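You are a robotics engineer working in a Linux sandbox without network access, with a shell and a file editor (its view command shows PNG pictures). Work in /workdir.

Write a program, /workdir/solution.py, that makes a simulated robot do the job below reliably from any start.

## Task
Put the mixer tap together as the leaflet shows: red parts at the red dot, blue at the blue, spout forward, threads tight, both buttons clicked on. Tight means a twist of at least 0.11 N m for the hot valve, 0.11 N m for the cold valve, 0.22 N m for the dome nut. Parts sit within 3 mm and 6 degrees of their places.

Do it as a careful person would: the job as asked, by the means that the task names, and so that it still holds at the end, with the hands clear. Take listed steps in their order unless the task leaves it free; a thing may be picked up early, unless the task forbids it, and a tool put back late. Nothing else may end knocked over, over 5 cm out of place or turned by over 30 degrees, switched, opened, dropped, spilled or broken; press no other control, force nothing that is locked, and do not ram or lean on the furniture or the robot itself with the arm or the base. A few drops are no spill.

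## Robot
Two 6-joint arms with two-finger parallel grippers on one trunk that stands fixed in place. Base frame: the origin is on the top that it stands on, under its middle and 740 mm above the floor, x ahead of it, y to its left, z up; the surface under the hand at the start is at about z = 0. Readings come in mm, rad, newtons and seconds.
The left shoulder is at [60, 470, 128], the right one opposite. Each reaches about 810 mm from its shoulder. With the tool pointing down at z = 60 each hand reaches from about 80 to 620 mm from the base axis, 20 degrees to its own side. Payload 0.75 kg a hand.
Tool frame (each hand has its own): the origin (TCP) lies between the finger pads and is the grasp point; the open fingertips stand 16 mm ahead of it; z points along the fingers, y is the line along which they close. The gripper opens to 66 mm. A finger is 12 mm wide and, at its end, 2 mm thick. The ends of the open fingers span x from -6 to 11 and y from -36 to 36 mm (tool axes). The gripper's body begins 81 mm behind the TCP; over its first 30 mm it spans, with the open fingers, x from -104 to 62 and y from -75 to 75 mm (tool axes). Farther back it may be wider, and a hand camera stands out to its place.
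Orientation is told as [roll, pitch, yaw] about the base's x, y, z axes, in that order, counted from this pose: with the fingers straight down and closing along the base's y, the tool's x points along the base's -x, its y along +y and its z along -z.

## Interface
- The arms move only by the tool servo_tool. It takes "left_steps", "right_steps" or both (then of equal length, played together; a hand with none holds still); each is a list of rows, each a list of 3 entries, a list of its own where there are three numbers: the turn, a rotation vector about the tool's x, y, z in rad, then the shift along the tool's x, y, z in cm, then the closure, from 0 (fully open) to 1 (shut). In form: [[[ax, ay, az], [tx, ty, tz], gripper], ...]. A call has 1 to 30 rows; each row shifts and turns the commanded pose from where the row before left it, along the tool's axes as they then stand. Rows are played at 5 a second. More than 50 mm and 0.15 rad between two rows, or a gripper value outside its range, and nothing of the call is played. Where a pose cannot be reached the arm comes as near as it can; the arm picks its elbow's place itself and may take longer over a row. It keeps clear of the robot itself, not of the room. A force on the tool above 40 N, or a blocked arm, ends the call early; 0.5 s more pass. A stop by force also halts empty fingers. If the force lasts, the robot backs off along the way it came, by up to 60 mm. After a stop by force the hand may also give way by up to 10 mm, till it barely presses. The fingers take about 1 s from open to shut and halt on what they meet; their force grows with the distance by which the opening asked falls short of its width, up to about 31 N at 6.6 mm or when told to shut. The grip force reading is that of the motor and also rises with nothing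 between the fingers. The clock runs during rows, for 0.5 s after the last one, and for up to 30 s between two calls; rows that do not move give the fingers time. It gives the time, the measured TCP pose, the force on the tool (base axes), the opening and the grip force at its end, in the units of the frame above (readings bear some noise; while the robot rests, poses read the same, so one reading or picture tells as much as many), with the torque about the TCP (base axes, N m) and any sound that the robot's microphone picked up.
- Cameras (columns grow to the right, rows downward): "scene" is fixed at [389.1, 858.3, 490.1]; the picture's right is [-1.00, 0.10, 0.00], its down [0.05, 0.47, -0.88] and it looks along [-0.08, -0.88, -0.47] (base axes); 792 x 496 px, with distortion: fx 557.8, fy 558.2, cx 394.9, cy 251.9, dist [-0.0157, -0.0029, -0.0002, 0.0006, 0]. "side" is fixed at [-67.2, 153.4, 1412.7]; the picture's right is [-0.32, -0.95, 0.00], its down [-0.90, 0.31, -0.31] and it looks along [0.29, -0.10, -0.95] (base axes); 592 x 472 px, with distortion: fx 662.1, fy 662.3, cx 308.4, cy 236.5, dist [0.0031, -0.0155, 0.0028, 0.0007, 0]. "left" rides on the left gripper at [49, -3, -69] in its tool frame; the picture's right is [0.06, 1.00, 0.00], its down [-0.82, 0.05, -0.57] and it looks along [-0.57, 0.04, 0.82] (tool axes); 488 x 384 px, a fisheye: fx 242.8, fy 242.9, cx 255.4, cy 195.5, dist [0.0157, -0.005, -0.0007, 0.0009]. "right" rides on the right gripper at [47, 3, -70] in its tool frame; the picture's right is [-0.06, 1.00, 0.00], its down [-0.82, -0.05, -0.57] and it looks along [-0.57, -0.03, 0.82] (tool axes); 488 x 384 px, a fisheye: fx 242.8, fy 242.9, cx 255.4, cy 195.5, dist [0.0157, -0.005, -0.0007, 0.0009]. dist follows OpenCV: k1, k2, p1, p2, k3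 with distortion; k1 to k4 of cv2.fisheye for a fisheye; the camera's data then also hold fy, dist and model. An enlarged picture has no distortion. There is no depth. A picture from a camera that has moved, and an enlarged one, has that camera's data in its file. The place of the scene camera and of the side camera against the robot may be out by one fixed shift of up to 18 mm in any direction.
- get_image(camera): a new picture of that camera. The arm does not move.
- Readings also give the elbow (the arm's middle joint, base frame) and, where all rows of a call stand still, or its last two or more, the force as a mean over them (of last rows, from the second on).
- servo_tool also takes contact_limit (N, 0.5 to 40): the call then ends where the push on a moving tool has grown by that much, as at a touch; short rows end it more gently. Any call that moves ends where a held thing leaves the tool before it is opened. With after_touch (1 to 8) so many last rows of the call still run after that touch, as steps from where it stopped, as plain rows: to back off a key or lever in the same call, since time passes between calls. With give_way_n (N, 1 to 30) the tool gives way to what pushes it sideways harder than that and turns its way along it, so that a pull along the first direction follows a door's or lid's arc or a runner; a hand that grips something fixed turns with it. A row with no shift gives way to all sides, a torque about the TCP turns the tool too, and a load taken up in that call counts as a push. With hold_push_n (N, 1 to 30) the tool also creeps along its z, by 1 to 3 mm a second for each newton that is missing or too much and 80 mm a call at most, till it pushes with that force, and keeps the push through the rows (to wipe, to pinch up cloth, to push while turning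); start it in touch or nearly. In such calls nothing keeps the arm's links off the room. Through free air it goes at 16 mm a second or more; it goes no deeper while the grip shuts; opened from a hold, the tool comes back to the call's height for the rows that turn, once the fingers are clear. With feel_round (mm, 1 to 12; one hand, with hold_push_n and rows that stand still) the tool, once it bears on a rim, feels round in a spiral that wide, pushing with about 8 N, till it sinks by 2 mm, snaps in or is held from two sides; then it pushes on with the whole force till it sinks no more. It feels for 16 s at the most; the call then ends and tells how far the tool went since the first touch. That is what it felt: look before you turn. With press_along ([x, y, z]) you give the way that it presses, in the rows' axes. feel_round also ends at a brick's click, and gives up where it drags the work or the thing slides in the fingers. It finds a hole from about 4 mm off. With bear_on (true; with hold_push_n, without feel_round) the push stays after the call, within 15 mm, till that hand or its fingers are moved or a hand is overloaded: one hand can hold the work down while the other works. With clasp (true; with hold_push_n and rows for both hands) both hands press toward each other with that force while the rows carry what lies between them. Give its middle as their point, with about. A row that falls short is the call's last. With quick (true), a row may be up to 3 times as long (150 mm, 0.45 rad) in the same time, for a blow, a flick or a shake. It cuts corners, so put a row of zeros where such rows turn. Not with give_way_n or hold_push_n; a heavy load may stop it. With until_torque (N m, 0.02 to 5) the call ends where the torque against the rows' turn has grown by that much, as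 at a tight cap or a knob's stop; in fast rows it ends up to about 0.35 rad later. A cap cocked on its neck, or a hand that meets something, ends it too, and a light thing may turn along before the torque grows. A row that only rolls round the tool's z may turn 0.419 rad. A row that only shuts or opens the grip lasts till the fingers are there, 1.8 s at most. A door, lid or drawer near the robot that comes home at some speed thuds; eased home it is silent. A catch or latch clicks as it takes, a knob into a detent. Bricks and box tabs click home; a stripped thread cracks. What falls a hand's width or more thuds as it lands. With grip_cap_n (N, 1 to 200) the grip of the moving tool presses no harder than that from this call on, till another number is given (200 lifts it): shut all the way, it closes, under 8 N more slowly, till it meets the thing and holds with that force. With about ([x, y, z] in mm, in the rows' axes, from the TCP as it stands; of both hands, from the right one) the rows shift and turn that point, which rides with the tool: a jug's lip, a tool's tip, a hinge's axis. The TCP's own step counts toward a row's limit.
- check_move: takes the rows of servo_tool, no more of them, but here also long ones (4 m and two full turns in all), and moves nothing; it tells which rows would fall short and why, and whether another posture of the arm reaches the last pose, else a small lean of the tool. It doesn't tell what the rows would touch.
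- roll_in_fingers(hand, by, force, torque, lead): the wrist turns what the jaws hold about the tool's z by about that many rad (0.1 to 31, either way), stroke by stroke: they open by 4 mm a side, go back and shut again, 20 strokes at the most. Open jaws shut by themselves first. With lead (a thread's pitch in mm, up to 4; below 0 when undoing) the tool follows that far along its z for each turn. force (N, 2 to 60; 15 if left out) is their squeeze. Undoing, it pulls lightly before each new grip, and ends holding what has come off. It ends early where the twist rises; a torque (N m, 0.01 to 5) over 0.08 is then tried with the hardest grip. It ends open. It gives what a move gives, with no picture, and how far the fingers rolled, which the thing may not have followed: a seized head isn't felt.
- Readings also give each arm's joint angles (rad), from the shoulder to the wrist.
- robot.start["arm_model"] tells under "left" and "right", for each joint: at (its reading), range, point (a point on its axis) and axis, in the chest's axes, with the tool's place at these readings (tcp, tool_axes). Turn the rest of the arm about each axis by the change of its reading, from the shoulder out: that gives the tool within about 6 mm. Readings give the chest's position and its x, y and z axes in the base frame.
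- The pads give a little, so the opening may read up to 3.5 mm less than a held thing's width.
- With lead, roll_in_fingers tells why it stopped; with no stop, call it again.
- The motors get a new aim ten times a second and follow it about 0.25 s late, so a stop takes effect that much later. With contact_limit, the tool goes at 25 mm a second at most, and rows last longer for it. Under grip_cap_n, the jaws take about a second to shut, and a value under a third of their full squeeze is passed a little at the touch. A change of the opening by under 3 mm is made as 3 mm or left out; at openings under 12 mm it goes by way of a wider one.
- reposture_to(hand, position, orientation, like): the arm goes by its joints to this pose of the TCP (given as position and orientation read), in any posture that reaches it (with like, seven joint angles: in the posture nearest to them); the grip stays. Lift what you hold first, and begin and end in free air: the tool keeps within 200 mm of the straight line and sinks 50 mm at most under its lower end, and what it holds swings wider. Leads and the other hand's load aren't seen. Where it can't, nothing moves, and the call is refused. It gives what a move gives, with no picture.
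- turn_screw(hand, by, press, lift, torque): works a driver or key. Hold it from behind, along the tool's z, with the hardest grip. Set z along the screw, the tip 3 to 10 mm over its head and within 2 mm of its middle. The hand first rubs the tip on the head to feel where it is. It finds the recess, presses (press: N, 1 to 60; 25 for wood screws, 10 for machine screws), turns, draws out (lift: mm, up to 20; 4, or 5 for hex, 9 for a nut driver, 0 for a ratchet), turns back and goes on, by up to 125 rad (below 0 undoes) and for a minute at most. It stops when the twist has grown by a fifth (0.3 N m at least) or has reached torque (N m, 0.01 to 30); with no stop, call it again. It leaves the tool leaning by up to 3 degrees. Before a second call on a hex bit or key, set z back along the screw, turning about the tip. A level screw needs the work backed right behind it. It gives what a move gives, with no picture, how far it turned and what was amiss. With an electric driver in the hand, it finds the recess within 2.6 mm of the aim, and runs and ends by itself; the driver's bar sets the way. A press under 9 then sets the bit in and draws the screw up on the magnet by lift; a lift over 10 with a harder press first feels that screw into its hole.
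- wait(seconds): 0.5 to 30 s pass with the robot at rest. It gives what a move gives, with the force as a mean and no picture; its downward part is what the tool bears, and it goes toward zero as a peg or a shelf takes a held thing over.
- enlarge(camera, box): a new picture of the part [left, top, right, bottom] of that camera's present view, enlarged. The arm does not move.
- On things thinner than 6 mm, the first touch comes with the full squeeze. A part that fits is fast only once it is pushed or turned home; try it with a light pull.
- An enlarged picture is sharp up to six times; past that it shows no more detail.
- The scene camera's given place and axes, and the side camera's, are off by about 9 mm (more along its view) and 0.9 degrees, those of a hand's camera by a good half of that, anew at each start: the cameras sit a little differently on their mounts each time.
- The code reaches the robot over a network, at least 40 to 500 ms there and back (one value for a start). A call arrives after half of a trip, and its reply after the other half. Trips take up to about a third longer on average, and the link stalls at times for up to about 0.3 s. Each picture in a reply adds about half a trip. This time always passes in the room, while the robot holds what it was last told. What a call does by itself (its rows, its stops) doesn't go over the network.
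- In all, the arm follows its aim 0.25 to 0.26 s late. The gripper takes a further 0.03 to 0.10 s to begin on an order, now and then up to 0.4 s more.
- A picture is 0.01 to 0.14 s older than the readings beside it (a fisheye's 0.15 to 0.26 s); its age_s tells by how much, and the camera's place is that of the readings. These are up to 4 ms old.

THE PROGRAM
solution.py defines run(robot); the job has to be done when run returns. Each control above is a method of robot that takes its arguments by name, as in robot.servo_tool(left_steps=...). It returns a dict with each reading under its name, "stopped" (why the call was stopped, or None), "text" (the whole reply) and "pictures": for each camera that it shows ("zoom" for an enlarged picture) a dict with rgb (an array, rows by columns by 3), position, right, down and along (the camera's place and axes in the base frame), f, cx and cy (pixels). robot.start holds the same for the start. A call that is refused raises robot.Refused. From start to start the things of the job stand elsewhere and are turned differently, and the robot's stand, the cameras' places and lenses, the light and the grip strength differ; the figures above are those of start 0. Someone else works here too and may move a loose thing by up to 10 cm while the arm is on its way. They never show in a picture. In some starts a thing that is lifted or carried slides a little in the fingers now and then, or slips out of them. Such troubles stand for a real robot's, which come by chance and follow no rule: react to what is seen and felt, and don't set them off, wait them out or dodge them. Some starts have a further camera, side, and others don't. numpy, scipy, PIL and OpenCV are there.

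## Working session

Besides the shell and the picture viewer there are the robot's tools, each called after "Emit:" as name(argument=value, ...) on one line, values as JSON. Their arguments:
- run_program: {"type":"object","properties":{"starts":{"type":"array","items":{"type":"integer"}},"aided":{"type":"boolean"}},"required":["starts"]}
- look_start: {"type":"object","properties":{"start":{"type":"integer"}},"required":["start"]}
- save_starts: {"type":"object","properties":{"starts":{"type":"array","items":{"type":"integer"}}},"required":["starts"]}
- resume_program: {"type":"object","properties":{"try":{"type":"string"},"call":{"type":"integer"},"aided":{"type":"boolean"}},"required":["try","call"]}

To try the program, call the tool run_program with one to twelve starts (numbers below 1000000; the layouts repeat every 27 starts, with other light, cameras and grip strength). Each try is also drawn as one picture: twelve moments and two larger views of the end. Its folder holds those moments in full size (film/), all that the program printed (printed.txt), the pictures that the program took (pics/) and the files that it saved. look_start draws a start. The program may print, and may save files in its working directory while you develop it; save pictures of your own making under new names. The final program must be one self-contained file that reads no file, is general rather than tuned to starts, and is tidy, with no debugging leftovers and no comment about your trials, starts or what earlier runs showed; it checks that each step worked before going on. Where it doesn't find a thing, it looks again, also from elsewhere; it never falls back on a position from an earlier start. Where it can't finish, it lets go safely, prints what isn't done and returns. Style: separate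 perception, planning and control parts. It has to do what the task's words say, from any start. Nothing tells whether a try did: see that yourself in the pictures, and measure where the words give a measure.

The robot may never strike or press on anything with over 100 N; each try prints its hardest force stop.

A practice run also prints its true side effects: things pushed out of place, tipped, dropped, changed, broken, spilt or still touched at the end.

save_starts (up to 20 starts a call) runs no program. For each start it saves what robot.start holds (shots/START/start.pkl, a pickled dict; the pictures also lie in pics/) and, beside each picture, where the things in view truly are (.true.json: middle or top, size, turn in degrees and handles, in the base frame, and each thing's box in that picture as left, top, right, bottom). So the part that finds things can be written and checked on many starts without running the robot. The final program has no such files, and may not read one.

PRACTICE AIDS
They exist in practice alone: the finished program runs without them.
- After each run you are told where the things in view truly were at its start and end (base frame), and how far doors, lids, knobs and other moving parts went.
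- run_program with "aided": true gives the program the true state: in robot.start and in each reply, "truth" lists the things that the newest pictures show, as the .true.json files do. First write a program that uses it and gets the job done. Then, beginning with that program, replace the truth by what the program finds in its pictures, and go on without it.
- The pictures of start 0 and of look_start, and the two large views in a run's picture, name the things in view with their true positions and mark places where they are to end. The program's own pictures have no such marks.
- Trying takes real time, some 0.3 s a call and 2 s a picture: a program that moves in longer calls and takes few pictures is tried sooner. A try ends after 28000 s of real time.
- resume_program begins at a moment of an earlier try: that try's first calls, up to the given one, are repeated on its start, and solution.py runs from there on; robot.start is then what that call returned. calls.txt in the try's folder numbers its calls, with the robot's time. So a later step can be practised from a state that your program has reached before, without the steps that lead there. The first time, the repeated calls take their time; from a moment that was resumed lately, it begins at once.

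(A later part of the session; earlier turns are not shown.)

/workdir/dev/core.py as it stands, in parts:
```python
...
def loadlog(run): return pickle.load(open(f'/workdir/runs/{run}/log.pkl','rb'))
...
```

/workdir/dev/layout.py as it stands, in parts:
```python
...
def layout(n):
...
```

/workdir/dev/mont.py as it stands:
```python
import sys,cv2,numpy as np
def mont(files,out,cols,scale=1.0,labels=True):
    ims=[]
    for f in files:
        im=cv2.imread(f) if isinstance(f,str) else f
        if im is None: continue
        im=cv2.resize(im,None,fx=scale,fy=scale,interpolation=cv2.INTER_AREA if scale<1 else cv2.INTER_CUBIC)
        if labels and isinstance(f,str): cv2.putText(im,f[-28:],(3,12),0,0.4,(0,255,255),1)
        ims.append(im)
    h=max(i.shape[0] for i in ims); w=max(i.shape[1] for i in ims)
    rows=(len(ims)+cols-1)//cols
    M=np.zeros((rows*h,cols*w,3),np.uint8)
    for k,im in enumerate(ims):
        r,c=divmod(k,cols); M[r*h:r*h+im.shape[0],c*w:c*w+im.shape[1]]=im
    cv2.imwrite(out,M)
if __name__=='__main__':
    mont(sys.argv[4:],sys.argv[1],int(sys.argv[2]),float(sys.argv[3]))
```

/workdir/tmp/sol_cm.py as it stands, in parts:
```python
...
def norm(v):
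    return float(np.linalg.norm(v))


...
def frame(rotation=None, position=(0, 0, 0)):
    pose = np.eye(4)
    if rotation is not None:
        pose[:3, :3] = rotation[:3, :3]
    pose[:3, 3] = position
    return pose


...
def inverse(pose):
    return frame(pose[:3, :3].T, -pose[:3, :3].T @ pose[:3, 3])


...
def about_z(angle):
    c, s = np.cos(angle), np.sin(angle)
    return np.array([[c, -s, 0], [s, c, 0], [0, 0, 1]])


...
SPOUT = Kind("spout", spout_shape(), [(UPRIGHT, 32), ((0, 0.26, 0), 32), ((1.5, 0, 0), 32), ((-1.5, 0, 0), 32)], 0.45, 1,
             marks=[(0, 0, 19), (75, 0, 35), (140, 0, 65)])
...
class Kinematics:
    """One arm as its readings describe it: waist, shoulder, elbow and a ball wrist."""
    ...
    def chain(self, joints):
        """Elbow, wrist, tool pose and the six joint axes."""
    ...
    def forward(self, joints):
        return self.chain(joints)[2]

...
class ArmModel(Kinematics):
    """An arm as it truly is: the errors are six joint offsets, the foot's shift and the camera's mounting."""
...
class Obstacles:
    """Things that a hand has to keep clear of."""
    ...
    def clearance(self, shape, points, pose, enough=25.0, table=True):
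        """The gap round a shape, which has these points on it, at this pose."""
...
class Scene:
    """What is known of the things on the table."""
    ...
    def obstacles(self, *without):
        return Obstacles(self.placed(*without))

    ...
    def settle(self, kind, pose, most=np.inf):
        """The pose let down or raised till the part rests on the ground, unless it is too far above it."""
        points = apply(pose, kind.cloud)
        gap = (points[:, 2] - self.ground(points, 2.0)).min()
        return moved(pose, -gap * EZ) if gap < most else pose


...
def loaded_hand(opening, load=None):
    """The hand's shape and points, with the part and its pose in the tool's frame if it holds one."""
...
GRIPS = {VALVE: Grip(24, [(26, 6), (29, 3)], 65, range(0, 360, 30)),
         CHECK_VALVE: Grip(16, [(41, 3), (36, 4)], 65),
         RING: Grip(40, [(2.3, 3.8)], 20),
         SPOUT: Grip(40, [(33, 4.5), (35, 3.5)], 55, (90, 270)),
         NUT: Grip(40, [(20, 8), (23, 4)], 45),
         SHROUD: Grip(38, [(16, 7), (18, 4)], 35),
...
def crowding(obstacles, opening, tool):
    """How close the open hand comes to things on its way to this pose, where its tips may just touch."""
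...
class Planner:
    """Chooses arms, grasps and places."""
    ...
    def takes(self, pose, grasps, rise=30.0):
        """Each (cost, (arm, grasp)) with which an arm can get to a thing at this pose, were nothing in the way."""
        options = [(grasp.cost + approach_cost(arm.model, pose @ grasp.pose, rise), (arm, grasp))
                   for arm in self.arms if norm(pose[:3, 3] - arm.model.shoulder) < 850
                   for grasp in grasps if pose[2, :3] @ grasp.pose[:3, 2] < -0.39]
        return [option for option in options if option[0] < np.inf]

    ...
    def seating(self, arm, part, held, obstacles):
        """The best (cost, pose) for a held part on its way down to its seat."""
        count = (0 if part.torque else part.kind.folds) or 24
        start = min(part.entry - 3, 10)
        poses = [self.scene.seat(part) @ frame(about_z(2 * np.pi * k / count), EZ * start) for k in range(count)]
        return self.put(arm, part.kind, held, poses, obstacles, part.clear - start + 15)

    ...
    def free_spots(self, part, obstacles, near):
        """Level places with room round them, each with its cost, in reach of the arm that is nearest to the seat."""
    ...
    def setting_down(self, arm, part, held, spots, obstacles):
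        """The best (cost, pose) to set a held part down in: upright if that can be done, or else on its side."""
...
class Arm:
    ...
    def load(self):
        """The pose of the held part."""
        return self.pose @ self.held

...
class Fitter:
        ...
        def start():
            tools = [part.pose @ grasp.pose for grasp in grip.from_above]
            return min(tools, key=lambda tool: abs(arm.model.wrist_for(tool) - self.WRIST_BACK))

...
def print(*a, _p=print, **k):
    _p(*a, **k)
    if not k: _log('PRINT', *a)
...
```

Emit:
run_program(starts=[5])

```text
start 5: the program ran to its end; ended at 46 s after 240 calls; force stops 0; side effects: none; picture: runs/027_start5/film.png
truly, at the start (base frame, mm): tap body middle [316.0, -67.0, 68.0], turned 0.0 degrees; valve shroud middle [524.0, 256.0, 22.0], turned -90.0 degrees; cross handle middle [252.0, 213.0, 18.0], turned -131.0 degrees; glide ring middle [480.0, 314.0, 19.0], turned -89.0 degrees; valve shroud middle [481.0, -338.0, 22.0], turned 20.0 degrees; cross handle middle [140.0, -237.0, 10.0], turned 51.0 degrees; glide ring middle [492.0, -396.0, 19.0], turned -90.0 degrees; check valve middle [319.0, 196.0, 32.0], turned -29.0 degrees; swivel spout middle [368.0, -471.0, 36.0], turned 58.0 degrees; hot valve middle [408.0, 340.0, 19.0], turned 115.0 degrees; hot button middle [220.0, 342.0, 15.0], turned -17.0 degrees; cold valve middle [532.0, -337.0, 19.0], turned -23.0 degrees; cold button middle [217.0, -356.0, 9.0], turned -95.0 degrees; dome nut middle [397.0, 404.0, 23.0], turned 65.0 degrees; drying board middle [376.0, 277.0, 10.0], turned -89.0 degrees; drying board middle [386.0, -361.0, 21.0], turned -90.0 degrees
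truly, at the end (base frame, mm): tap body middle [316.0, -67.0, 68.0], turned 0.0 degrees; valve shroud middle [524.0, 256.0, 22.0], turned -90.0 degrees; cross handle middle [252.0, 213.0, 18.0], turned -131.0 degrees; glide ring middle [480.0, 314.0, 19.0], turned -89.0 degrees; valve shroud middle [481.0, -338.0, 22.0], turned 20.0 degrees; cross handle middle [140.0, -237.0, 10.0], turned 51.0 degrees; glide ring middle [492.0, -396.0, 19.0], turned -90.0 degrees; check valve middle [319.0, 196.0, 32.0], turned -29.0 degrees; swivel spout middle [368.0, -471.0, 36.0], turned 58.0 degrees; hot valve middle [408.0, 340.0, 19.0], turned 115.0 degrees; hot button middle [220.0, 342.0, 15.0], turned -17.0 degrees; cold valve middle [532.0, -337.0, 19.0], turned -23.0 degrees; cold button middle [217.0, -356.0, 9.0], turned -95.0 degrees; dome nut middle [397.0, 404.0, 23.0], turned 65.0 degrees; drying board middle [376.0, 277.0, 10.0], turned -89.0 degrees; drying board middle [386.0, -361.0, 21.0], turned -90.0 degrees
```

View /workdir/runs/026_start27/fits/0358_spout.jpg

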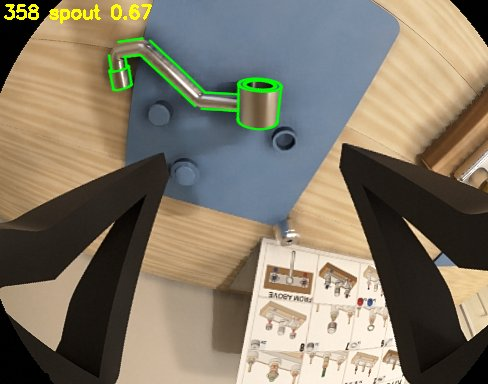

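```bash
cd /workdir; cat > tmp/cm.py <<'E'
import sys; sys.path.insert(0,'dev')
from core import *
import re, collections
out=pickle.load(open('runs/027_start5/cm.pkl','rb')); st=pickle.load(open('shots/5/start.pkl','rb')); K=Kinematics(st,'right')
print(len(out)); print(collections.Counter(re.sub(r'[-\d.]+','#',t)[:140] for _,_,t in out).most_common(6))
rows=[]
for pose,q,t in out:
    e,w,T,_=K.chain(q); bad='short' in t and 'none' not in t[:40]
    rows.append((q[2],q,w-K.shoulder,pose[:3,3],t))
for r in sorted(rows,key=lambda r:-r[0])[:8]: print(r[1],r[2].round(),r[3].round(),r[4][:200].replace('\n',' '))
E
python tmp/cm.py; cat dev/layout.py; cat tmp/p1.py
```

```text
240
[('every row is in reach', 208), ("right hand would fall short: row # (row #: the arm would meet the robot's body; short by # mm and # rad; no clear posture reaches the last p", 9), ("right hand would fall short: row #, #, #, # (row #: the arm would meet the robot's body; short by # mm and # rad; no clear posture reaches t", 7), ("right hand would fall short: row #, #, # (row #: the arm would meet the robot's body; short by # mm and # rad; no clear posture reaches the ", 7), ("right hand would fall short: row #, # (row #: the arm would meet the robot's body; short by # mm and # rad; no clear posture reaches the las", 5), ("right hand would fall short: row #, #, #, #, #, # (row #: the arm would meet the robot's body; short by # mm and # rad; no clear posture rea", 2)]
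[ 1.77 -1.36  3.05 -0.5   1.66 -1.65] [-3. 16. 86.] [ 157. -471.   43.] right hand would fall short: row 15, 16, 17, 18, 19, 20 (row 15: the arm would meet the robot's body; short by 17.0 mm and 0.122 rad; no clear posture reaches the last pose from here)
[ 2.95 -0.31  2.94 -0.85  1.4  -2.72] [-109.   22.   43.] [  74. -322.   77.] right hand would fall short: row 17, 18, 19, 20 (row 17: the arm would meet the robot's body; short by 2.0 mm and 0.052 rad; no clear posture reaches the last pose from here)
[ 1.22 -0.87  2.93 -0.22  1.28 -1.64] [25. 69. 97.] [ 111. -452.   33.] right hand would fall short: row 17, 18, 19, 20 (row 17: the arm would meet the robot's body; short by 26.0 mm and 0.175 rad; no clear posture reaches the last pose from here)
[ 1.83 -0.89  2.92 -0.65  0.65  1.22] [-19.  70. 101.] [  86. -285.   72.] every row is in reach
[-1.83 -0.44  2.89  0.01  1.37 -0.69] [ -30. -113.   66.] [  63. -462.   38.] right hand would fall short: row 15, 16, 17, 18, 19, 20 (row 15: the arm would meet the robot's body; short by 31.0 mm and 0.087 rad; no clear posture reaches the last pose from here)
[ 1.16 -0.76  2.88 -1.15  1.43  0.29] [ 37.  85. 103.] [ 255. -473.  147.] every row is in reach
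[ 0.09 -1.25  2.86  0.06  1.52 -1.84] [ 34.   3. 140.] [  96. -455.   69.] right hand would fall short: row 17, 18, 19, 20 (row 17: the arm would meet the robot's body; short by 14.0 mm and 0.052 rad; no clear posture reaches the last pose from here)
[-0.32 -0.33  2.86  0.58  1.12  0.75] [126. -42.  58.] [ 148. -396.   28.] right hand would fall short: row 17, 18, 19, 20 (row 17: the arm would meet the robot's body; short by 15.0 mm and 0.07 rad; no clear posture reaches the last pose from here)
"""scenes from the truth files, for offline planning"""
from core import *
import json,glob
NAMES={'hot valve':VALVE,'cold valve':VALVE,'check valve':CHECK_VALVE,'glide ring':RING,'swivel spout':SPOUT,'dome nut':NUT,'valve shroud':SHROUD,'cross handle':HANDLE,'hot button':BUTTON,'cold button':BUTTON}
class A:
    def __init__(s,start,h): s.hand=h; s.model=ArmModel(start,h)
def things(n):
    seen={}
    for f in glob.glob(f'/workdir/shots/{n}/pics/*.true.json'):
        for t in json.load(open(f))['things']: seen[(t['name'],tuple(t['centre']))]=t
    return list(seen.values())
def layout(n):
    start=pickle.load(open(f'/workdir/shots/{n}/start.pkl','rb')); arms=[A(start,h) for h in('left','right')]; sc=Scene([a.model for a in arms]); T=things(n)
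    for t in T:
        c=np.array(t['centre'],float); y=np.radians(t['yaw'])
        if t['name']=='tap body': sc.body=frame(about_z(y),c*[1,1,0])
        if t['name']=='drying board': sc.furniture[BOARDS[int(np.sign(c[1]))]]=frame(about_z(y+np.pi/2),c*[1,1,0])
    sc.furniture[LEAFLET]=shift(max([560]+[t['centre'][0]+25 for t in T if abs(t['centre'][1])<240 and t['name'] in NAMES]),0,0)
    for t in T:
        if t['name'] not in NAMES: continue
        k=NAMES[t['name']]; c=np.array(t['centre'],float); y=np.radians(t['yaw'])
        ps=[p for p in sc.parts if p.kind is k and p.pose is None and (k not in(VALVE,BUTTON) or p.name==t['name'])]
        if not ps: continue
        if t['tilt']>45 and k is not SPOUT: R=along(level(y),x=-EZ)[:3,:3]
        elif k is SPOUT: R=about_z(y+np.pi/2)@(rot([np.radians(t['tilt']),0,0]) if t['tilt']>45 else about_y(np.radians(t['tilt'])))
        else:
            R=about_z(y)
            if t['tilt']>5:
                d=min([level(a) for a in np.arange(16)*np.pi/8],key=lambda d:sc.ground(c+d*np.arange(4,30,3)[:,None]).sum())
                R=rot(np.cross(EZ,d)*np.radians(t['tilt']))@R
        ps[0].pose=sc.settle(k,frame(R,c-R@k.centre))
    return sc,arms
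import sys; sys.path.insert(0,'/workdir/dev')
from layout import *
import time
for n in map(int,sys.argv[1:]):
    sc,arms=layout(n); P=Planner(sc,arms); t0=time.time(); g=P.body_goal()
    print(n,'body',sc.body[:2,3],'->',g[:2,3],[round(norm((g[:3,3]-a.model.shoulder)[:2])) for a in arms],f'{time.time()-t0:.1f}s',end=' ')
    if g is not sc.body:
        def onward(arm,gr): return approach_cost(arm.model,backed(g@gr.pose,45))
        c,o=P.take(BODY,sc.body,[x for x in COLLAR_GRIP.grasps if abs(x.lean)<0.7],sc.obstacles(BODY),onward); print('drag',round(c,1),o and (o[0].hand,round(o[1].lean*57.3)),end=' ')
    sc.body=g; out=[]
    for p in sc.parts:
        t0=time.time(); tw=[q for q in sc.loose() if q.sort==p.sort and q.pose is not None]
        if not tw: out.append(p.name+' ?'); p.mounted=p.seat; continue
        c,o,q=min([(*P.mounting(p,q),q) for q in tw],key=lambda x:x[0]); p.pose,q.pose=q.pose,p.pose
        s=f"{''.join(w[0] for w in p.name.split())}:"
        if o: s+=f"{o[0].hand[0]}{o[1].lean*57.3:.0f}/{c:.0f}"
        if c>9:
            c,o=P.staging(p); s+=' STAGE '+(f"{o[0].hand[0]}{o[1].lean*57.3:.0f}/{c:.0f}" if o else 'NONE')
        if time.time()-t0>3: s+=f'({time.time()-t0:.0f}s)'
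        out.append(s); p.mounted=p.seat
    print(' '.join(out),flush=True)
```

```bash
cd /workdir; cat > tmp/cm.py <<'E'
import sys; sys.path.insert(0,'dev')
from core import *
out=pickle.load(open('runs/027_start5/cm.pkl','rb')); st=pickle.load(open('shots/5/start.pkl','rb'))
ms=[ArmModel(st,h) for h in ('left','right')]; K=ms[1]; sc=Scene(ms); ob=Obstacles([(sc.robot,np.eye(4))])
R=[]
for pose,q,t in out:
    e,w,T,_=K.chain(q); R.append(('short' in t,round(ob.clearance(*loaded_hand(33),pose,60,False)),round(q[2],2),round(norm((w-K.shoulder)[:2])),round(norm(w-K.shoulder)),round(w[2]),round(norm(w[:2]))))
print('bad, clearance, elbow, wrist radius, wrist dist, wrist z, trunk dist')
print(sorted([r[1:] for r in R if r[0]],key=lambda r:-r[0])[:16])
print('ok',sorted([r[1:] for r in R if not r[0]],key=lambda r:-r[1])[:16])
q=np.array([1.84,-0.002,2.7,-0.86,1.225,2.426]); print(ob.clearance(*loaded_hand(27),K.forward(q),60,False))
E
python tmp/cm.py
cat > tmp/p2.py <<'E'
import sys; sys.path.insert(0,'/workdir/dev')
from layout import *
sc,arms=layout(0); P=Planner(sc,arms); sc.body=frame(about_z(np.radians(165)),(225,-2,0))
for p in sc.parts[:4]: p.mounted=p.seat; p.pose=None
sp=sc.parts[4]; print(sp.pose)
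d=loadlog('026_start27'); f=[x for x in d['fits'] if x[0]=='find' and x[2]=='spout']; print(f[1][-1]); sp.pose=f[1][-1]
pose=sc.settle(SPOUT,sp.pose,4); ob=sc.obstacles(sp); it=Obstacles([(SPOUT.shape,pose)])
for c,(arm,g) in sorted(P.takes(pose,GRIPS[SPOUT].grasps),key=lambda x:x[0]):
    if g.opening!=49 or g.hold[0]!=33: continue
    tool=pose@g.pose
    print(arm.hand,round(c,1),round(g.azimuth*57.3),round(g.lean*57.3),'crowd',round(crowding(ob,g.opening,tool),1),'self',round(it.clearance(*loaded_hand(g.opening),tool,3,table=False),1),'seat',round(P.seating(arm,sp,inverse(g.pose),ob)[0],1), 'down', round(P.setting_down(arm,sp,inverse(g.pose),P.free_spots(sp,ob,pose[:3,3]),ob)[0],1))
E
python tmp/p2.py
```

```text
bad, clearance, elbow, wrist radius, wrist dist, wrist z, trunk dist
[(60, np.float64(0.78), 575, 580, 208, 302), (26, np.float64(2.54), 211, 236, 234, 495), (23, np.float64(2.49), 202, 249, 273, 285), (14, np.float64(2.48), 243, 253, 199, 482), (13, np.float64(2.49), 243, 250, 184, 269), (12, np.float64(2.57), 208, 228, 222, 548), (10, np.float64(2.66), 188, 202, 201, 310), (9, np.float64(2.77), 156, 171, 198, 382), (8, np.float64(2.64), 175, 207, 237, 476), (7, np.float64(1.73), 416, 435, 255, 120), (0, np.float64(2.5), 222, 246, 234, 322), (-2, np.float64(2.69), 142, 193, 259, 351), (-9, np.float64(2.78), 147, 167, 208, 505), (-10, np.float64(2.62), 213, 213, 135, 477), (-15, np.float64(2.69), 125, 192, 273, 425), (-18, np.float64(2.63), 100, 209, 311, 374)]
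ok [(-7, np.float64(2.92), 72, 124, 229, 402), (1, np.float64(2.88), 93, 138, 231, 397), (15, np.float64(2.84), 97, 150, 243, 460), (29, np.float64(2.83), 124, 151, 214, 374), (51, np.float64(2.77), 159, 169, 186, 353), (21, np.float64(2.76), 130, 171, 240, 523), (-16, np.float64(2.74), 75, 178, 290, 431), (40, np.float64(2.73), 170, 181, 192, 447), (17, np.float64(2.73), 180, 180, 127, 344), (-2, np.float64(2.72), 117, 185, 271, 392), (4, np.float64(2.72), 117, 183, 268, 360), (16, np.float64(2.71), 154, 188, 235, 341), (44, np.float64(2.7), 139, 190, 257, 343), (26, np.float64(2.7), 129, 189, 266, 419), (-23, np.float64(2.68), 151, 197, 254, 384), (13, np.float64(2.68), 188, 196, 181, 558)]
13.852471893417984
[[   0.66   -0.05    0.75  280.79]
 [   0.75    0.05   -0.65 -430.09]
 [   0.      1.      0.07   27.95]
 [   0.      0.      0.      1.  ]]
[[   0.3     0.1    -0.95  379.03]
 [  -0.95   -0.09   -0.31 -327.61]
 [  -0.11    0.99    0.07   25.47]
 [   0.      0.      0.      1.  ]]
right 2.5 90 80 crowd 0.0 self 1.3 seat inf down inf
right 2.9 90 100 crowd 0.0 self 0.1 seat inf down inf
right 3.6 90 115 crowd 0.0 self -2.2 seat inf down inf
right 3.7 90 65 crowd 0.0 self 1.6 seat inf down inf
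right 6.0 90 135 crowd inf self -4.1 seat inf down inf
```

```bash
cd /workdir && wc -l src/*.py && cat build.py && cat src/g_arm.py
```

```text
   289 src/a_geom.py
   217 src/b_pic.py
   177 src/c_models.py
   239 src/d_find.py
   153 src/e_kin.py
   431 src/f_plan.py
   193 src/g_arm.py
   260 src/h_look.py
   313 src/i_job.py
  2272 total
import glob,sys,ast
parts=[open(f).read().strip('\n') for f in sorted(glob.glob('/workdir/src/*.py'))]
s='\n\n\n'.join(parts)+'\n'
if len(sys.argv)>1:
    d=open('/workdir/dev/logger.py').read()
    if len(sys.argv)>2: d=d.replace('#HOOK',open(sys.argv[2]).read().strip().replace('\n','\n        '))
    s+=d
ast.parse(s); open('/workdir/solution.py','w').write(s); print(s.count('\n'),'lines')
# ======================================================================================
# Control: one arm
# ======================================================================================

FRICTION = np.array([2.5, 11.0, 8.0, 3.0, 3.7, 3.0]) * 1e-3  # rad by which each joint trails its command
STIFFNESS = np.array([70.0, 265.0, 250.0, 70.0, 200.0, 9.0])  # N m / rad


class Trouble(Exception):
    """A step did not work out."""


class Arm:
    """Moves one arm to true poses, leading each soft joint by what it has been seen to trail."""

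    def __init__(self, robot, hand):
        self.robot, self.hand = robot, hand
        self.model = ArmModel(robot.start, hand)
        self.side = np.sign(self.model.shoulder[1])
        self.closure = 0.0
        self.part, self.held = None, None  # what the fingers hold, and its pose in the tool's frame
        self.slack = np.zeros(6)  # how far the joints are seen to trail beyond their sag and friction
        self.clicks = 0
        self.read(robot.start)
        self.take_up()

    def read(self, reply):
        self.reply = reply
        angles = np.array(reply[self.hand + "_joint angles"])[JOINTS]
        self.joints = self.model.backward(read_pose(reply, self.hand), angles)
        self.opening = reply[self.hand + "_width"]
        self.clicks += "click" in str(reply.get("heard"))

    @property
    def pose(self):
        return self.model.tool(self.joints)

    @property
    def load(self):
        """The pose of the held part."""
        return self.pose @ self.held

    @property
    def wrist(self):
        """The last joint's angle, counted the way that tightens a screw."""
        return self.joints[5] * self.model.signs[5]

    @property
    def twist(self):
        """The torque (N m) of the last joint, counted the way that tightens a screw."""
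        return -read_pose(self.reply, self.hand)[:3, 2] @ self.reply[self.hand + "_ft_torque"]

    def rates(self, point):
        """How fast a point of the tool moves with each joint."""
        rates = self.model.jacobian(self.joints)
        return rates[:3] + np.cross(rates[3:].T, self.pose[:3, :3] @ point).T

    def take_up(self):
        """At the start and after a stop the robot's command is the one that holds the arm where it is."""
        self.way = np.zeros(6)
        self.reckon(self.joints + np.eye(6)[5] * self.model.signs[5] * self.twist / STIFFNESS[5])

    def reckon(self, aim):
        """Takes the robot's command, to which all rows are added, to be this aim."""
        self.aim, self.command = aim, self.model.forward(aim - self.model.sag(aim))

    def play(self, aims, **options):
        """Sends these aims of the joints, one a row; gives the reason for a stop, if there was one."""
        rows = []
        for aim in aims:
            before = self.command
            self.reckon(aim)
            step = inverse(before) @ self.command
            count = int(max(norm(step[:3, 3]) / 48, norm(rotvec(step)) / 0.145)) + 1
            part, ahead = rotvec(step) / count, step[:3, 3] / count / 10
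            rows += [[part.tolist(), (rot(-k * part) @ ahead).tolist(), self.closure] for k in range(count)]
        return self._send(rows, **options)

    def _send(self, rows, **options):
        for first in range(0, len(rows), 30):
            self.read(self.robot.servo_tool(**{self.hand + "_steps": rows[first:first + 30]}, **options))
            if self.reply["stopped"]:
                self.take_up()
                break
        return self.reply["stopped"]

    def roll(self, angle, step=0.4, **options):
        """Turns the last joint alone."""
        count = int(abs(angle) / step) + 1
        self.reckon(self.aim + np.eye(6)[5] * angle * self.model.signs[5])
        return self._send([[[0, 0, angle / count], [0, 0, 0], self.closure]] * count, **options)

    def follow(self, path, learn=True):
        """Takes the joints through the path; in free air it learns how far they trail."""
        aims, last = [], self.joints
        for joints in path:
            moving = np.abs(joints - last) > 0.002
            self.way = np.where(moving, np.sign(joints - last), self.way)
            last = np.where(moving, joints, last)
            aims.append(joints + self.slack + self.way * FRICTION)
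        stopped = self.play(aims)
        if stopped:
            raise Trouble(stopped)
        if learn:
            self.slack += 0.7 * (path[-1] - self.joints).clip(-0.03, 0.03)

    def sweep(self, path):
        """A long way through free air; some of what is missed at its end is put down to a misreckoned command."""
        self.slack = np.zeros(6)
        self.follow(path)
        self.reckon(self.aim - 0.4 * self.slack)
        self.slack *= 0.6

    def straight(self, goal, step=12.0):
        """Joints along a straight line from here to the goal."""
        start, joints = self.pose, self.joints
        change = difference(start, goal)
        count = int(max(norm(change[:3]) / step, norm(change[3:]) / (step / 200))) + 1
        path = []
        for share in np.arange(1, count + 1) / count:
            joints = self.model.joints_for(nudged(start, change * share), joints)
            path.append(joints)
        return path

    def move(self, goal, step=12.0, learn=True):
        self.follow(self.straight(goal, step), learn)

    def trim(self, point, goal, within=0.6, tries=5):
        """Brings a point of the tool over the goal by the wrist alone, which sticks least."""
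        for _ in range(tries):
            miss = (goal - apply(self.pose, point))[:2]
            if norm(miss) < within:
                return
            ease = np.array([0.1, 0.0, 0.15, 1.0, 1.0, 0.0])
            step = ease * np.linalg.lstsq(self.rates(point)[:2] * ease, miss, rcond=None)[0]
            way = np.where(np.abs(step) > 0.0015, np.sign(step), self.way)
            self.play([self.aim + 0.8 * step + 0.7 * (way - self.way) * FRICTION])
            self.way = way
            self.slack = np.where(ease == 1, self.aim - self.joints - way * FRICTION, self.slack)

    def lean(self, joints, rows):
        """Aims at these joints, whatever holds the arm back."""
        lead = joints - self.joints
        self.way = np.sign(lead) * (np.abs(lead) > 0.004)
        goal = joints + self.slack + self.way * FRICTION
        return self.play([self.aim + (goal - self.aim) * (k + 1) / rows for k in range(rows)])

    def push(self, force, point=(0, 0, 0), rows=3):
        """Leans on what a point of the tool touches with this force."""
        return self.lean(self.joints + self.rates(point).T @ force / 1000 / STIFFNESS, rows)

    def drag(self, goal):
        """Slides what the fingers hold to the goal. The waist is weak, but its pull tells while the arm rocks to and fro."""
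        level_pose = self.pose
        for stroke in range(20):
            way = (goal - self.pose[:3, 3]) * [1, 1, 0]
            if norm(way) < 7:
                return
            out = unit((self.pose[:3, 3] - self.model.shoulder) * [1, 1, 0])
            across = np.cross(EZ, out)
            lead = out * (np.clip(way @ out, -18, 18) + 15 * (-1) ** stroke) + across * np.clip(3 * way @ across, -52, 52)
            place = (self.pose - level_pose)[:3, 3] * [1, 1, 0] + lead
            if self.lean(self.model.joints_for(moved(level_pose, place + 2 * EZ), self.joints), 4):
                return

    def relax(self):
        """Stops leaning on anything."""
        self.push(np.zeros(3), rows=2)

    def spread(self, opening):
        """Sets the opening that the fingers take during the next move."""
        self.closure = float(np.clip(1 - opening / FULL_OPENING, 0, 1))

    def grip(self, opening):
        self.spread(opening)
        self._send([[[0, 0, 0], [0, 0, 0], self.closure]])

    def look(self, centre=None, radius=0.0):
        """A picture from the hand's camera: all of it, or enlarged round a ball of this radius."""
        camera = self.model.camera(self.joints)
        if centre is None:
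            reply = self.robot.get_image(camera=self.hand)
        else:
            lens, seen = self.model.lens, apply(inverse(camera), centre)
            half = max(radius * lens.focal[0] / norm(seen), 30)
            size = np.array([lens.width, lens.height])
            middle = lens.project(seen).clip(half / 2, size - half / 2)
            box = np.r_[(middle - half).clip(0), np.minimum(middle + half, size)]
            reply = self.robot.enlarge(camera=self.hand, box=[int(round(edge)) for edge in box])
        picture = Picture(next(iter(reply["pictures"].values())))
        picture.pose = camera @ inverse(self.model.forward(self.joints) @ self.model.told_mount) @ picture.told
        picture.screen = Shape().include(fingers_screen(self.opening), self.pose, 0)
        return picture
```

```bash
cd /workdir && cat src/f_plan.py
```

```text
# ======================================================================================
# Planning: the scene, paths and grasps
# ======================================================================================


class Part:
    """One part of the tap: where it goes on the body, and where it is.

    entry: the height of its foot when it meets the close fit that it goes into or over.
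    top: the top of what it goes over. mouth: the height in the part at which that close fit begins."""

    def __init__(self, name, kind, x, z, entry, top=0.0, mouth=0.0, colour=None, torque=None, force=2.0):
        self.name, self.kind, self.colour, self.torque, self.force = name, kind, colour, torque, force
        self.seat = frame(about_z(-np.pi / 2), (x, 0, z))
        self.entry, self.clear, self.mouth = entry - z, max(top, entry) - z, mouth * EZ
        self.pose = None  # while it lies loose, if that is known
        self.last = None  # where it was before it was lost
        self.mounted = None  # its pose on the body, once it is there
        self.done = False

    @property
    def sort(self):
        return self.kind, self.colour


def parts_in_order():
    """The parts in the order of the leaflet."""
    taps = (("hot", -PORT_X, "red"), ("cold", PORT_X, "blue"))
    stem, cartridge = 135.3, 147.0
    return [*(Part(f"{name} valve", VALVE, x, 61.3, PORT_Z, colour=colour, torque=0.25) for name, x, colour in taps),
            Part("check valve", CHECK_VALVE, 0, 99.7, POST_Z, colour="green"),
            Part("lower glide ring", RING, 0, COLLAR_Z, POST_Z, cartridge),
            Part("spout", SPOUT, 0, 78.9, POST_Z, cartridge),
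            Part("upper glide ring", RING, 0, 116.9, POST_Z, cartridge),
            Part("dome nut", NUT, 0, 121.4, POST_Z, cartridge, torque=0.4),
            *(Part(f"{name} shroud", SHROUD, x, PORT_Z, stem - 24, stem, 24, force=5) for name, x, _ in taps),
            *(Part(f"{name} handle", HANDLE, x, 108.4, stem, force=12) for name, x, _ in taps),
            *(Part(f"{name} button", BUTTON, x, 128.4, stem, colour=colour, force=26) for name, x, colour in taps)]


class Obstacles:
    """Things that a hand has to keep clear of."""

    def __init__(self, placed):
        self.items = []
        for shape, pose in placed:
            points = apply(pose, cloud_of(shape))
            self.items.append((shape, inverse(pose), points, points.min(0), points.max(0)))

    def clearance(self, shape, points, pose, enough=25.0, table=True):
        """The gap round a shape, which has these points on it, at this pose."""
        points, back = apply(pose, points), inverse(pose)
        low, high = points.min(0) - enough, points.max(0) + enough
        gap = min(enough, low[2] + enough) if table else enough
        for other, to_other, cloud, least, most in self.items:
            if (least > high).any() or (most < low).any():
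                continue
            near = cloud[((cloud > low) & (cloud < high)).all(1)]
            if len(near):
                gap = min(gap, shape.distance(apply(back, near)).min())
            near = points[((points > least - enough) & (points < most + enough)).all(1)]
            if len(near):
                gap = min(gap, other.distance(apply(to_other, near)).min())
        return gap


class Scene:
    """What is known of the things on the table."""

    def __init__(self, models):
        self.parts = parts_in_order()
        self.body, self.lost = None, False
        robot = Shape(6.0).lathe([(55, 0), (55, 60), (35, 60), (35, 130)])
        for model in models:
            robot.lathe([(105, 0), (105, 22), (65, 22), (65, 175)], shift(*model.shoulder[:2]))
        self.robot = robot
        self.furniture = {robot: np.eye(4)}  # the poses of the shapes that stay where they are

    def seat(self, part):
        return self.body @ part.seat

    def where(self, part):
        return part.pose if part.mounted is None else self.body @ part.mounted

    def lie(self, part, pose):
        """A pose as seen from the part's seat."""
        return inverse(self.seat(part)) @ pose

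    def loose(self):
        return [part for part in self.parts if part.mounted is None]

    def tap(self, without=None):
        """The body with the parts that are on it."""
        shape = Shape().include(BODY)
        for part in self.parts:
            if part.mounted is not None and part is not without:
                shape.include(part.kind.shape, part.mounted, 0.05 if part.kind is SPOUT else 0.5)
        return shape

    def placed(self, *without):
        """Each known thing as (shape, pose)."""
        things = list(self.furniture.items()) + [(BODY, self.body)]
        things += [(part.kind.shape, self.where(part)) for part in self.parts if part not in without]
        return [(shape, pose) for shape, pose in things if pose is not None and shape not in without]

    def obstacles(self, *without):
        return Obstacles(self.placed(*without))

    def ground(self, points, inset=0.0):
        """The height of the table, a mat, a ring's stand or the tap's base under each point."""
        slabs = [(self.furniture.get(board), *BOARD_HALF, BOARD_Z) for board in BOARDS.values()]
        heights = np.zeros(len(points))
        for pose, length, width, top in slabs + [(self.body, 140, 60, DOT_Z), (self.body, 116, 26, 61)]:
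            if pose is not None:
                heights[(np.abs(apply(inverse(pose), points)[:, :2]) < np.array([length, width]) - inset).all(1)] = top
        for side, board in BOARDS.items():
            x, y, radius, top = FIXTURES[side][-1]
            if board in self.furniture:
                heights[np.linalg.norm((points - apply(self.furniture[board], (x, y, 0)))[:, :2], axis=1) < radius - inset] = top
        return heights

    def settle(self, kind, pose, most=np.inf):
        """The pose let down or raised till the part rests on the ground, unless it is too far above it."""
        points = apply(pose, kind.cloud)
        gap = (points[:, 2] - self.ground(points, 2.0)).min()
        return moved(pose, -gap * EZ) if gap < most else pose


@lru_cache(None)
def cloud_of(shape):
    return shape.cloud(4.0 if shape.spacing < 2 else 8.0)


@lru_cache(None)
def hand_at(opening):
    shape = hand_shape(opening)
    return shape, shape.corners


def loaded_hand(opening, load=None):
    """The hand's shape and points, with the part and its pose in the tool's frame if it holds one."""
    shape, points = hand_at(round(opening))
    if load is None:
        return shape, points
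    kind, pose = load[0].kind, load[1]
    return (Shape().include(shape, weight=0).include(kind.shape, pose, 0),
            np.vstack([points, apply(pose, kind.cloud[::3])]))


ROW_LIMITS = np.array([0.07, 0.07, 0.09, 0.11, 0.11, 0.13])  # rad a row


def timed(corners, pace=1.0):
    """Rows of joint angles through these corners, starting and ending gently."""
    corners = np.array(corners)
    lengths = np.r_[0, np.cumsum(np.linalg.norm(np.diff(corners, axis=0) / ROW_LIMITS, axis=1) + 1e-6)]
    count = int(lengths[-1] / pace) + 3
    speeds = np.minimum(np.minimum(np.arange(count) + 0.6, count - 0.6 - np.arange(count)) / 2, 1)
    gone = np.cumsum(speeds) / speeds.sum() * lengths[-1]
    return np.column_stack([np.interp(gone, lengths, column) for column in corners.T])


def raised(model, joints, z):
    """Joints that hold the tool at least this high, drawn in as far as its reach asks."""
    pose = model.tool(joints)
    if pose[2, 3] >= z:
        return joints
    inward = unit((model.shoulder - pose[:3, 3]) * [1, 1, 0])
    for drawn in range(0, 200, 10):
        higher = model.joints_for(moved(pose, EZ * (z - pose[2, 3]) + inward * drawn), joints)
        if higher[2] + model.errors[2] - model.crook > 0.3:
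            break
    return higher.clip(model.limits[:, 0] + 0.03, model.limits[:, 1] - 0.03)


def plan_path(model, start, goal, obstacles, hand, margin=18.0):
    """The lowest way from one set of joints to another that keeps the margin, or else the roomiest."""
    ends = [obstacles.clearance(*hand, model.tool(joints), margin) for joints in (start, goal)]
    places = np.array([model.tool(joints)[:3, 3] for joints in (start, goal)])
    best = None
    for z in (0, *np.arange(places[:, 2].min() + 35, 340, 35)):
        corners = [start, raised(model, start, z), raised(model, goal, z), goal]
        spare = 0.0
        for joints in timed(corners, 0.6):
            pose = model.tool(joints)
            wanted = min(margin, (np.array(ends) - 2 + 0.2 * np.linalg.norm(places - pose[:3, 3], axis=1)).min())
            spare = min(spare, obstacles.clearance(*hand, pose, margin) - wanted)
            if best is not None and spare < best[0]:
                break
        if best is None or spare > best[0]:
            best = (spare, corners)
        if spare >= 0:
            break
    return best[1]


def strain(model, pose):
    """How awkward this pose is for the arm; without end where it cannot take it."""
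    joints = model.joints_for(pose)
    ease = model.ease(joints)
    return np.inf if ease < 0 else 6 * max(0.0, 0.35 - ease) + 0.15 * joints[5] ** 2 + 0.1 * joints[3] ** 2


def view(model, point, distance, tilt, spin, off=0.2):
    """The tool's pose for a look at a point, along a line that leans outward by tilt and passes the fingers by off."""
    sight = about_z(heading(point - model.shoulder)) @ about_y(-tilt) @ about_z(spin) @ TOOL_DOWN
    rotation = sight @ about_y(off)
    return frame(rotation, point - distance * sight[:, 2] - rotation @ model.mount()[:3, 3])


def plan_view(model, obstacles, point, distance, tilt=0.0, spin=0.0, off=0.2):
    """The view nearest to the wanted one that the arm can take, with its cost."""
    options = []
    for lean in np.arange(-0.45, 1.1, 0.15):
        for twist in (0, -0.8, 0.8, -1.6, 1.6):
            pose = view(model, point, distance, tilt + lean, spin + twist, off)
            cost = strain(model, pose)
            if cost < np.inf:
                options.append((0.3 * cost + 4 * abs(lean) + abs(twist), pose))
    options.sort(key=lambda option: option[0])
    hand = loaded_hand(FULL_OPENING)
    return next((option for option in options if obstacles.clearance(*hand, option[1]) > 15), (np.inf, None))


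def backed(pose, distance):
    return pose @ shift(z=-distance)


def cheapest(options, extra):
    """The best of some (cost, option); extra, the slow part of a cost, is only reckoned while it can matter."""
    best = (np.inf, None)
    for cost, option in sorted(options, key=lambda entry: entry[0]):
        if cost >= best[0]:
            break
        best = min(best, (cost + extra(option), option), key=lambda entry: entry[0])
    return best


class Grip:
    """How the fingers can take a kind of part.

    holds, the best first: the height at which the pads take it, and how far the fingertips reach past that.
    lean: how far the tool may lean from the part's axis when it puts the part on the tap."""

    LEANS = np.radians([0, 10, 20, 35, 45, 55, 65, 80, 100, 115, 135, 160, 170, 180])

    def __init__(self, width, holds, lean, azimuths=range(0, 360, 15), x=0.0, pad=1.5):
        self.width, self.holds, self.lean, self.azimuths = width, holds, np.radians(lean + 1), azimuths
        self.x, self.pad = x, pad

    @cached_property
    def grasps(self):
        return [Grasp(self, hold, np.radians(azimuth), lean, margin, 0.8 * rank + 0.15 * (16 - margin))
                for rank, hold in enumerate(self.holds) for azimuth in self.azimuths
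                for lean in {*self.LEANS, *-self.LEANS[:-1]} for margin in (16, 9)]

    @cached_property
    def from_above(self):
        return [grasp for grasp in self.grasps if abs(grasp.lean) < self.lean]

    def fits(self, opening):
        return -7 < opening - self.width < 4


class Grasp:
    """The tool's pose in a part's frame, and how far the fingers open for it."""

    def __init__(self, grip, hold, azimuth, lean, margin, cost):
        height, bite = hold
        self.pose = (shift(grip.x, 0, height) @ frame(about_z(azimuth) @ about_y(lean) @ TOOL_DOWN)
                     @ shift(-grip.pad, 0, bite - TIP))
        self.hold, self.azimuth, self.lean, self.opening = hold, azimuth, lean, grip.width + margin
        self.cost = cost + abs(lean) * (1.0 if lean > 0 else 1.5)


GRIPS = {VALVE: Grip(24, [(26, 6), (29, 3)], 65, range(0, 360, 30)),
         CHECK_VALVE: Grip(16, [(41, 3), (36, 4)], 65),
         RING: Grip(40, [(2.3, 3.8)], 20),
         SPOUT: Grip(40, [(33, 4.5), (35, 3.5)], 55, (90, 270)),
         NUT: Grip(40, [(20, 8), (23, 4)], 45),
         SHROUD: Grip(38, [(16, 7), (18, 4)], 35),
         HANDLE: Grip(24, [(14, 6)], 20, range(45, 360, 90)),
         BUTTON: Grip(18, [(7.5, 4), (8.5, 2.5)], 35)}
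TURNING_GRIPS = {VALVE: Grip(23, [(26, 0)], 0, range(30, 360, 60), pad=0), NUT: Grip(40, [(12, 0)], 0, pad=0)}
COLLAR_GRIP = Grip(42, [(69, 3)], 35)
OUTLET_GRIP = Grip(17, [(77, 5)], 35, (0, 180), 130)
STANDOFF = 45.0
ROOM = 10.0  # a gap that is as good as any


def approach_cost(model, tool, rise=30.0):
    """How awkward it is to come to this pose along the fingers and to go straight up from it."""
    slant = angle_between(tool[:3, 2], -EZ)
    if slant > 1.17 or strain(model, tool) == np.inf:
        return np.inf
    return 2 * slant ** 2 + max(strain(model, pose) for pose in (tool, backed(tool, STANDOFF), moved(tool, EZ * rise)))


def crowding(obstacles, opening, tool):
    """How close the open hand comes to things on its way to this pose, where its tips may just touch."""
    hand = loaded_hand(opening)
    gap = ROOM
    for back in (2, 17, 32, STANDOFF):
        gap = min(gap, obstacles.clearance(*hand, backed(tool, back), ROOM) + 0.05 * (back - 2))
        if gap < 0.3:
            return np.inf
    return 10 / (gap + 1) - 10 / (ROOM + 1)


class Planner:
    """Chooses arms, grasps and places."""

    def __init__(self, scene, arms):
        self.scene, self.arms = scene, arms

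    def takes(self, pose, grasps, rise=30.0):
        """Each (cost, (arm, grasp)) with which an arm can get to a thing at this pose, were nothing in the way."""
        options = [(grasp.cost + approach_cost(arm.model, pose @ grasp.pose, rise), (arm, grasp))
                   for arm in self.arms if norm(pose[:3, 3] - arm.model.shoulder) < 850
                   for grasp in grasps if pose[2, :3] @ grasp.pose[:3, 2] < -0.39]
        return [option for option in options if option[0] < np.inf]

    def take(self, shape, pose, grasps, obstacles, onward=lambda arm, grasp: 0.0, rise=30.0):
        """The best (cost, (arm, grasp)) for a thing; onward gives the cost of what is to follow."""
        itself = Obstacles([(shape, pose)])

        def extra(option):
            tool, opening = pose @ option[1].pose, option[1].opening
            cost = crowding(obstacles, opening, tool)
            if cost == np.inf or itself.clearance(*loaded_hand(opening), tool, 3, table=False) < 0:
                return np.inf
            return cost + onward(*option)

        return cheapest(self.takes(pose, grasps, rise), extra)

    def put(self, arm, kind, held, poses, obstacles, rise=30.0):
        """The best (cost, pose) of these to let a held part down to."""
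        return cheapest([(approach_cost(arm.model, pose @ inverse(held), rise), pose) for pose in poses],
                        lambda pose: crowding(obstacles, GRIPS[kind].width + 10, pose @ inverse(held)))

    def seating(self, arm, part, held, obstacles):
        """The best (cost, pose) for a held part on its way down to its seat."""
        count = (0 if part.torque else part.kind.folds) or 24
        start = min(part.entry - 3, 10)
        poses = [self.scene.seat(part) @ frame(about_z(2 * np.pi * k / count), EZ * start) for k in range(count)]
        return self.put(arm, part.kind, held, poses, obstacles, part.clear - start + 15)

    def mounting(self, part, source):
        """The best (cost, (arm, grasp)) to take the source part straight to this part's seat."""
        grip, obstacles, known = GRIPS[part.kind], self.scene.obstacles(source), {}

        def onward(arm, grasp):
            key = (arm, grasp.hold, grasp.lean, grasp.azimuth * (part.kind is SPOUT))
            if key not in known:
                known[key] = self.seating(arm, part, inverse(grasp.pose), obstacles)[0]
            return known[key]

        return self.take(part.kind.shape, self.scene.settle(part.kind, source.pose, 4), grip.from_above, obstacles, onward)

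    def free_spots(self, part, obstacles, near):
        """Level places with room round them, each with its cost, in reach of the arm that is nearest to the seat."""
        seat = self.scene.seat(part)[:3, 3]
        shoulder = min((arm.model.shoulder for arm in self.arms), key=lambda point: norm(point - seat))
        spots = np.array([(x, y, 0.0) for x in range(90, 500, 25) for y in range(-475, 500, 25)])
        rim = np.array([level(angle) * 26 for angle in np.arange(8) * np.pi / 4])
        heights = self.scene.ground((spots[:, None] + rim).reshape(-1, 3)).reshape(len(spots), -1)
        spots[:, 2] = heights.max(1)
        gaps = np.min([shape.distance(apply(back, spots + EZ * 20)) for shape, back, *_ in obstacles.items
                       if shape not in BOARDS.values()], axis=0)
        reach = np.linalg.norm((spots - shoulder)[:, :2], axis=1)
        costs = (np.abs(reach - 350) - 130).clip(0) / 25 + (80 - gaps).clip(0) / 12 + np.linalg.norm(spots - near, axis=1) / 200
        good = (np.ptp(heights, axis=1) == 0) & (spots[:, 2] <= BOARD_Z) & (gaps > 45)
        return sorted(zip(costs[good], spots[good]), key=lambda entry: entry[0])[:100:4]

    def setting_down(self, arm, part, held, spots, obstacles):
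        """The best (cost, pose) to set a held part down in: upright if that can be done, or else on its side."""
        kind = part.kind
        stances = [(0, (0, 0.26, 0))] if kind is SPOUT else [(0, UPRIGHT)]
        if kind not in (RING, HANDLE, SPOUT):
            stances += [(12, LYING)]
        options = []
        for cost, vector in stances:
            spin = about_z(-heading(held[2, :3]) * (vector is LYING))  # so that the fingers come from above
            for k in range(12):
                rest = kind.resting(about_z(k * np.pi / 6) @ rot(vector) @ spin)
                for place_cost, spot in spots:
                    pose = moved(rest, spot)
                    options.append((cost + place_cost + approach_cost(arm.model, pose @ inverse(held)), pose))

        def extra(pose):
            if obstacles.clearance(kind.shape, kind.cloud, moved(pose, EZ * 6), ROOM) < 4:
                return np.inf
            return crowding(obstacles, GRIPS[kind].width + 10, pose @ inverse(held))

        return cheapest(options, extra)

    def staging(self, part):
        """The best (cost, (arm, grasp)) to take a part and set it down where and as it is easier to mount."""
        obstacles, known = self.scene.obstacles(part), {}
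        spots = self.free_spots(part, obstacles, part.pose[:3, 3])

        def onward(arm, grasp):
            key = (arm, grasp.hold, grasp.lean, grasp.azimuth * (part.kind is SPOUT))
            if key not in known:
                known[key] = self.setting_down(arm, part, inverse(grasp.pose), spots, obstacles)[0]
            return known[key]

        pose = self.scene.settle(part.kind, part.pose, 4)
        return self.take(part.kind.shape, pose, GRIPS[part.kind].grasps, obstacles, onward)

    def body_goal(self):
        """Where to slide the body so that both hands reach all of it from above."""
        body, obstacles = self.scene.body, self.scene.obstacles(BODY)
        shoulders = np.array([arm.model.shoulder[:2] for arm in self.arms])
        whole = Shape(6.0).include(BODY).include(SPOUT.shape, self.scene.parts[4].seat)

        def far(pose):
            seats = apply(pose, [(0, 0, 0), (-PORT_X, 0, 0), (PORT_X, 0, 0)])[:, :2]
            reach = np.linalg.norm(seats[:, None] - shoulders, axis=2)
            return ((reach[0] - 505).clip(0) ** 2).sum() + ((reach[1:].min(1) - 505).clip(0) ** 2).sum()

        def crowded(pose):
            start = obstacles.clearance(BODY, cloud_of(BODY), body, 30, False)
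            for share in np.arange(1, 7) / 6:
                gap = obstacles.clearance(BODY, cloud_of(BODY), nudged(body, share * difference(body, pose)), 30, False)
                if gap < min(12, start - 1):
                    return np.inf
            return 0.6 * (30 - obstacles.clearance(whole, cloud_of(whole), pose, 30, False)) ** 2

        poses = [body] + [frame(body, (x, y, 0)) for x in range(200, 380, 10) for y in range(-80, 90, 10)]
        return cheapest([(far(pose) + 150 * (pose is not body) + norm(pose - body), pose) for pose in poses], crowded)[1]
```

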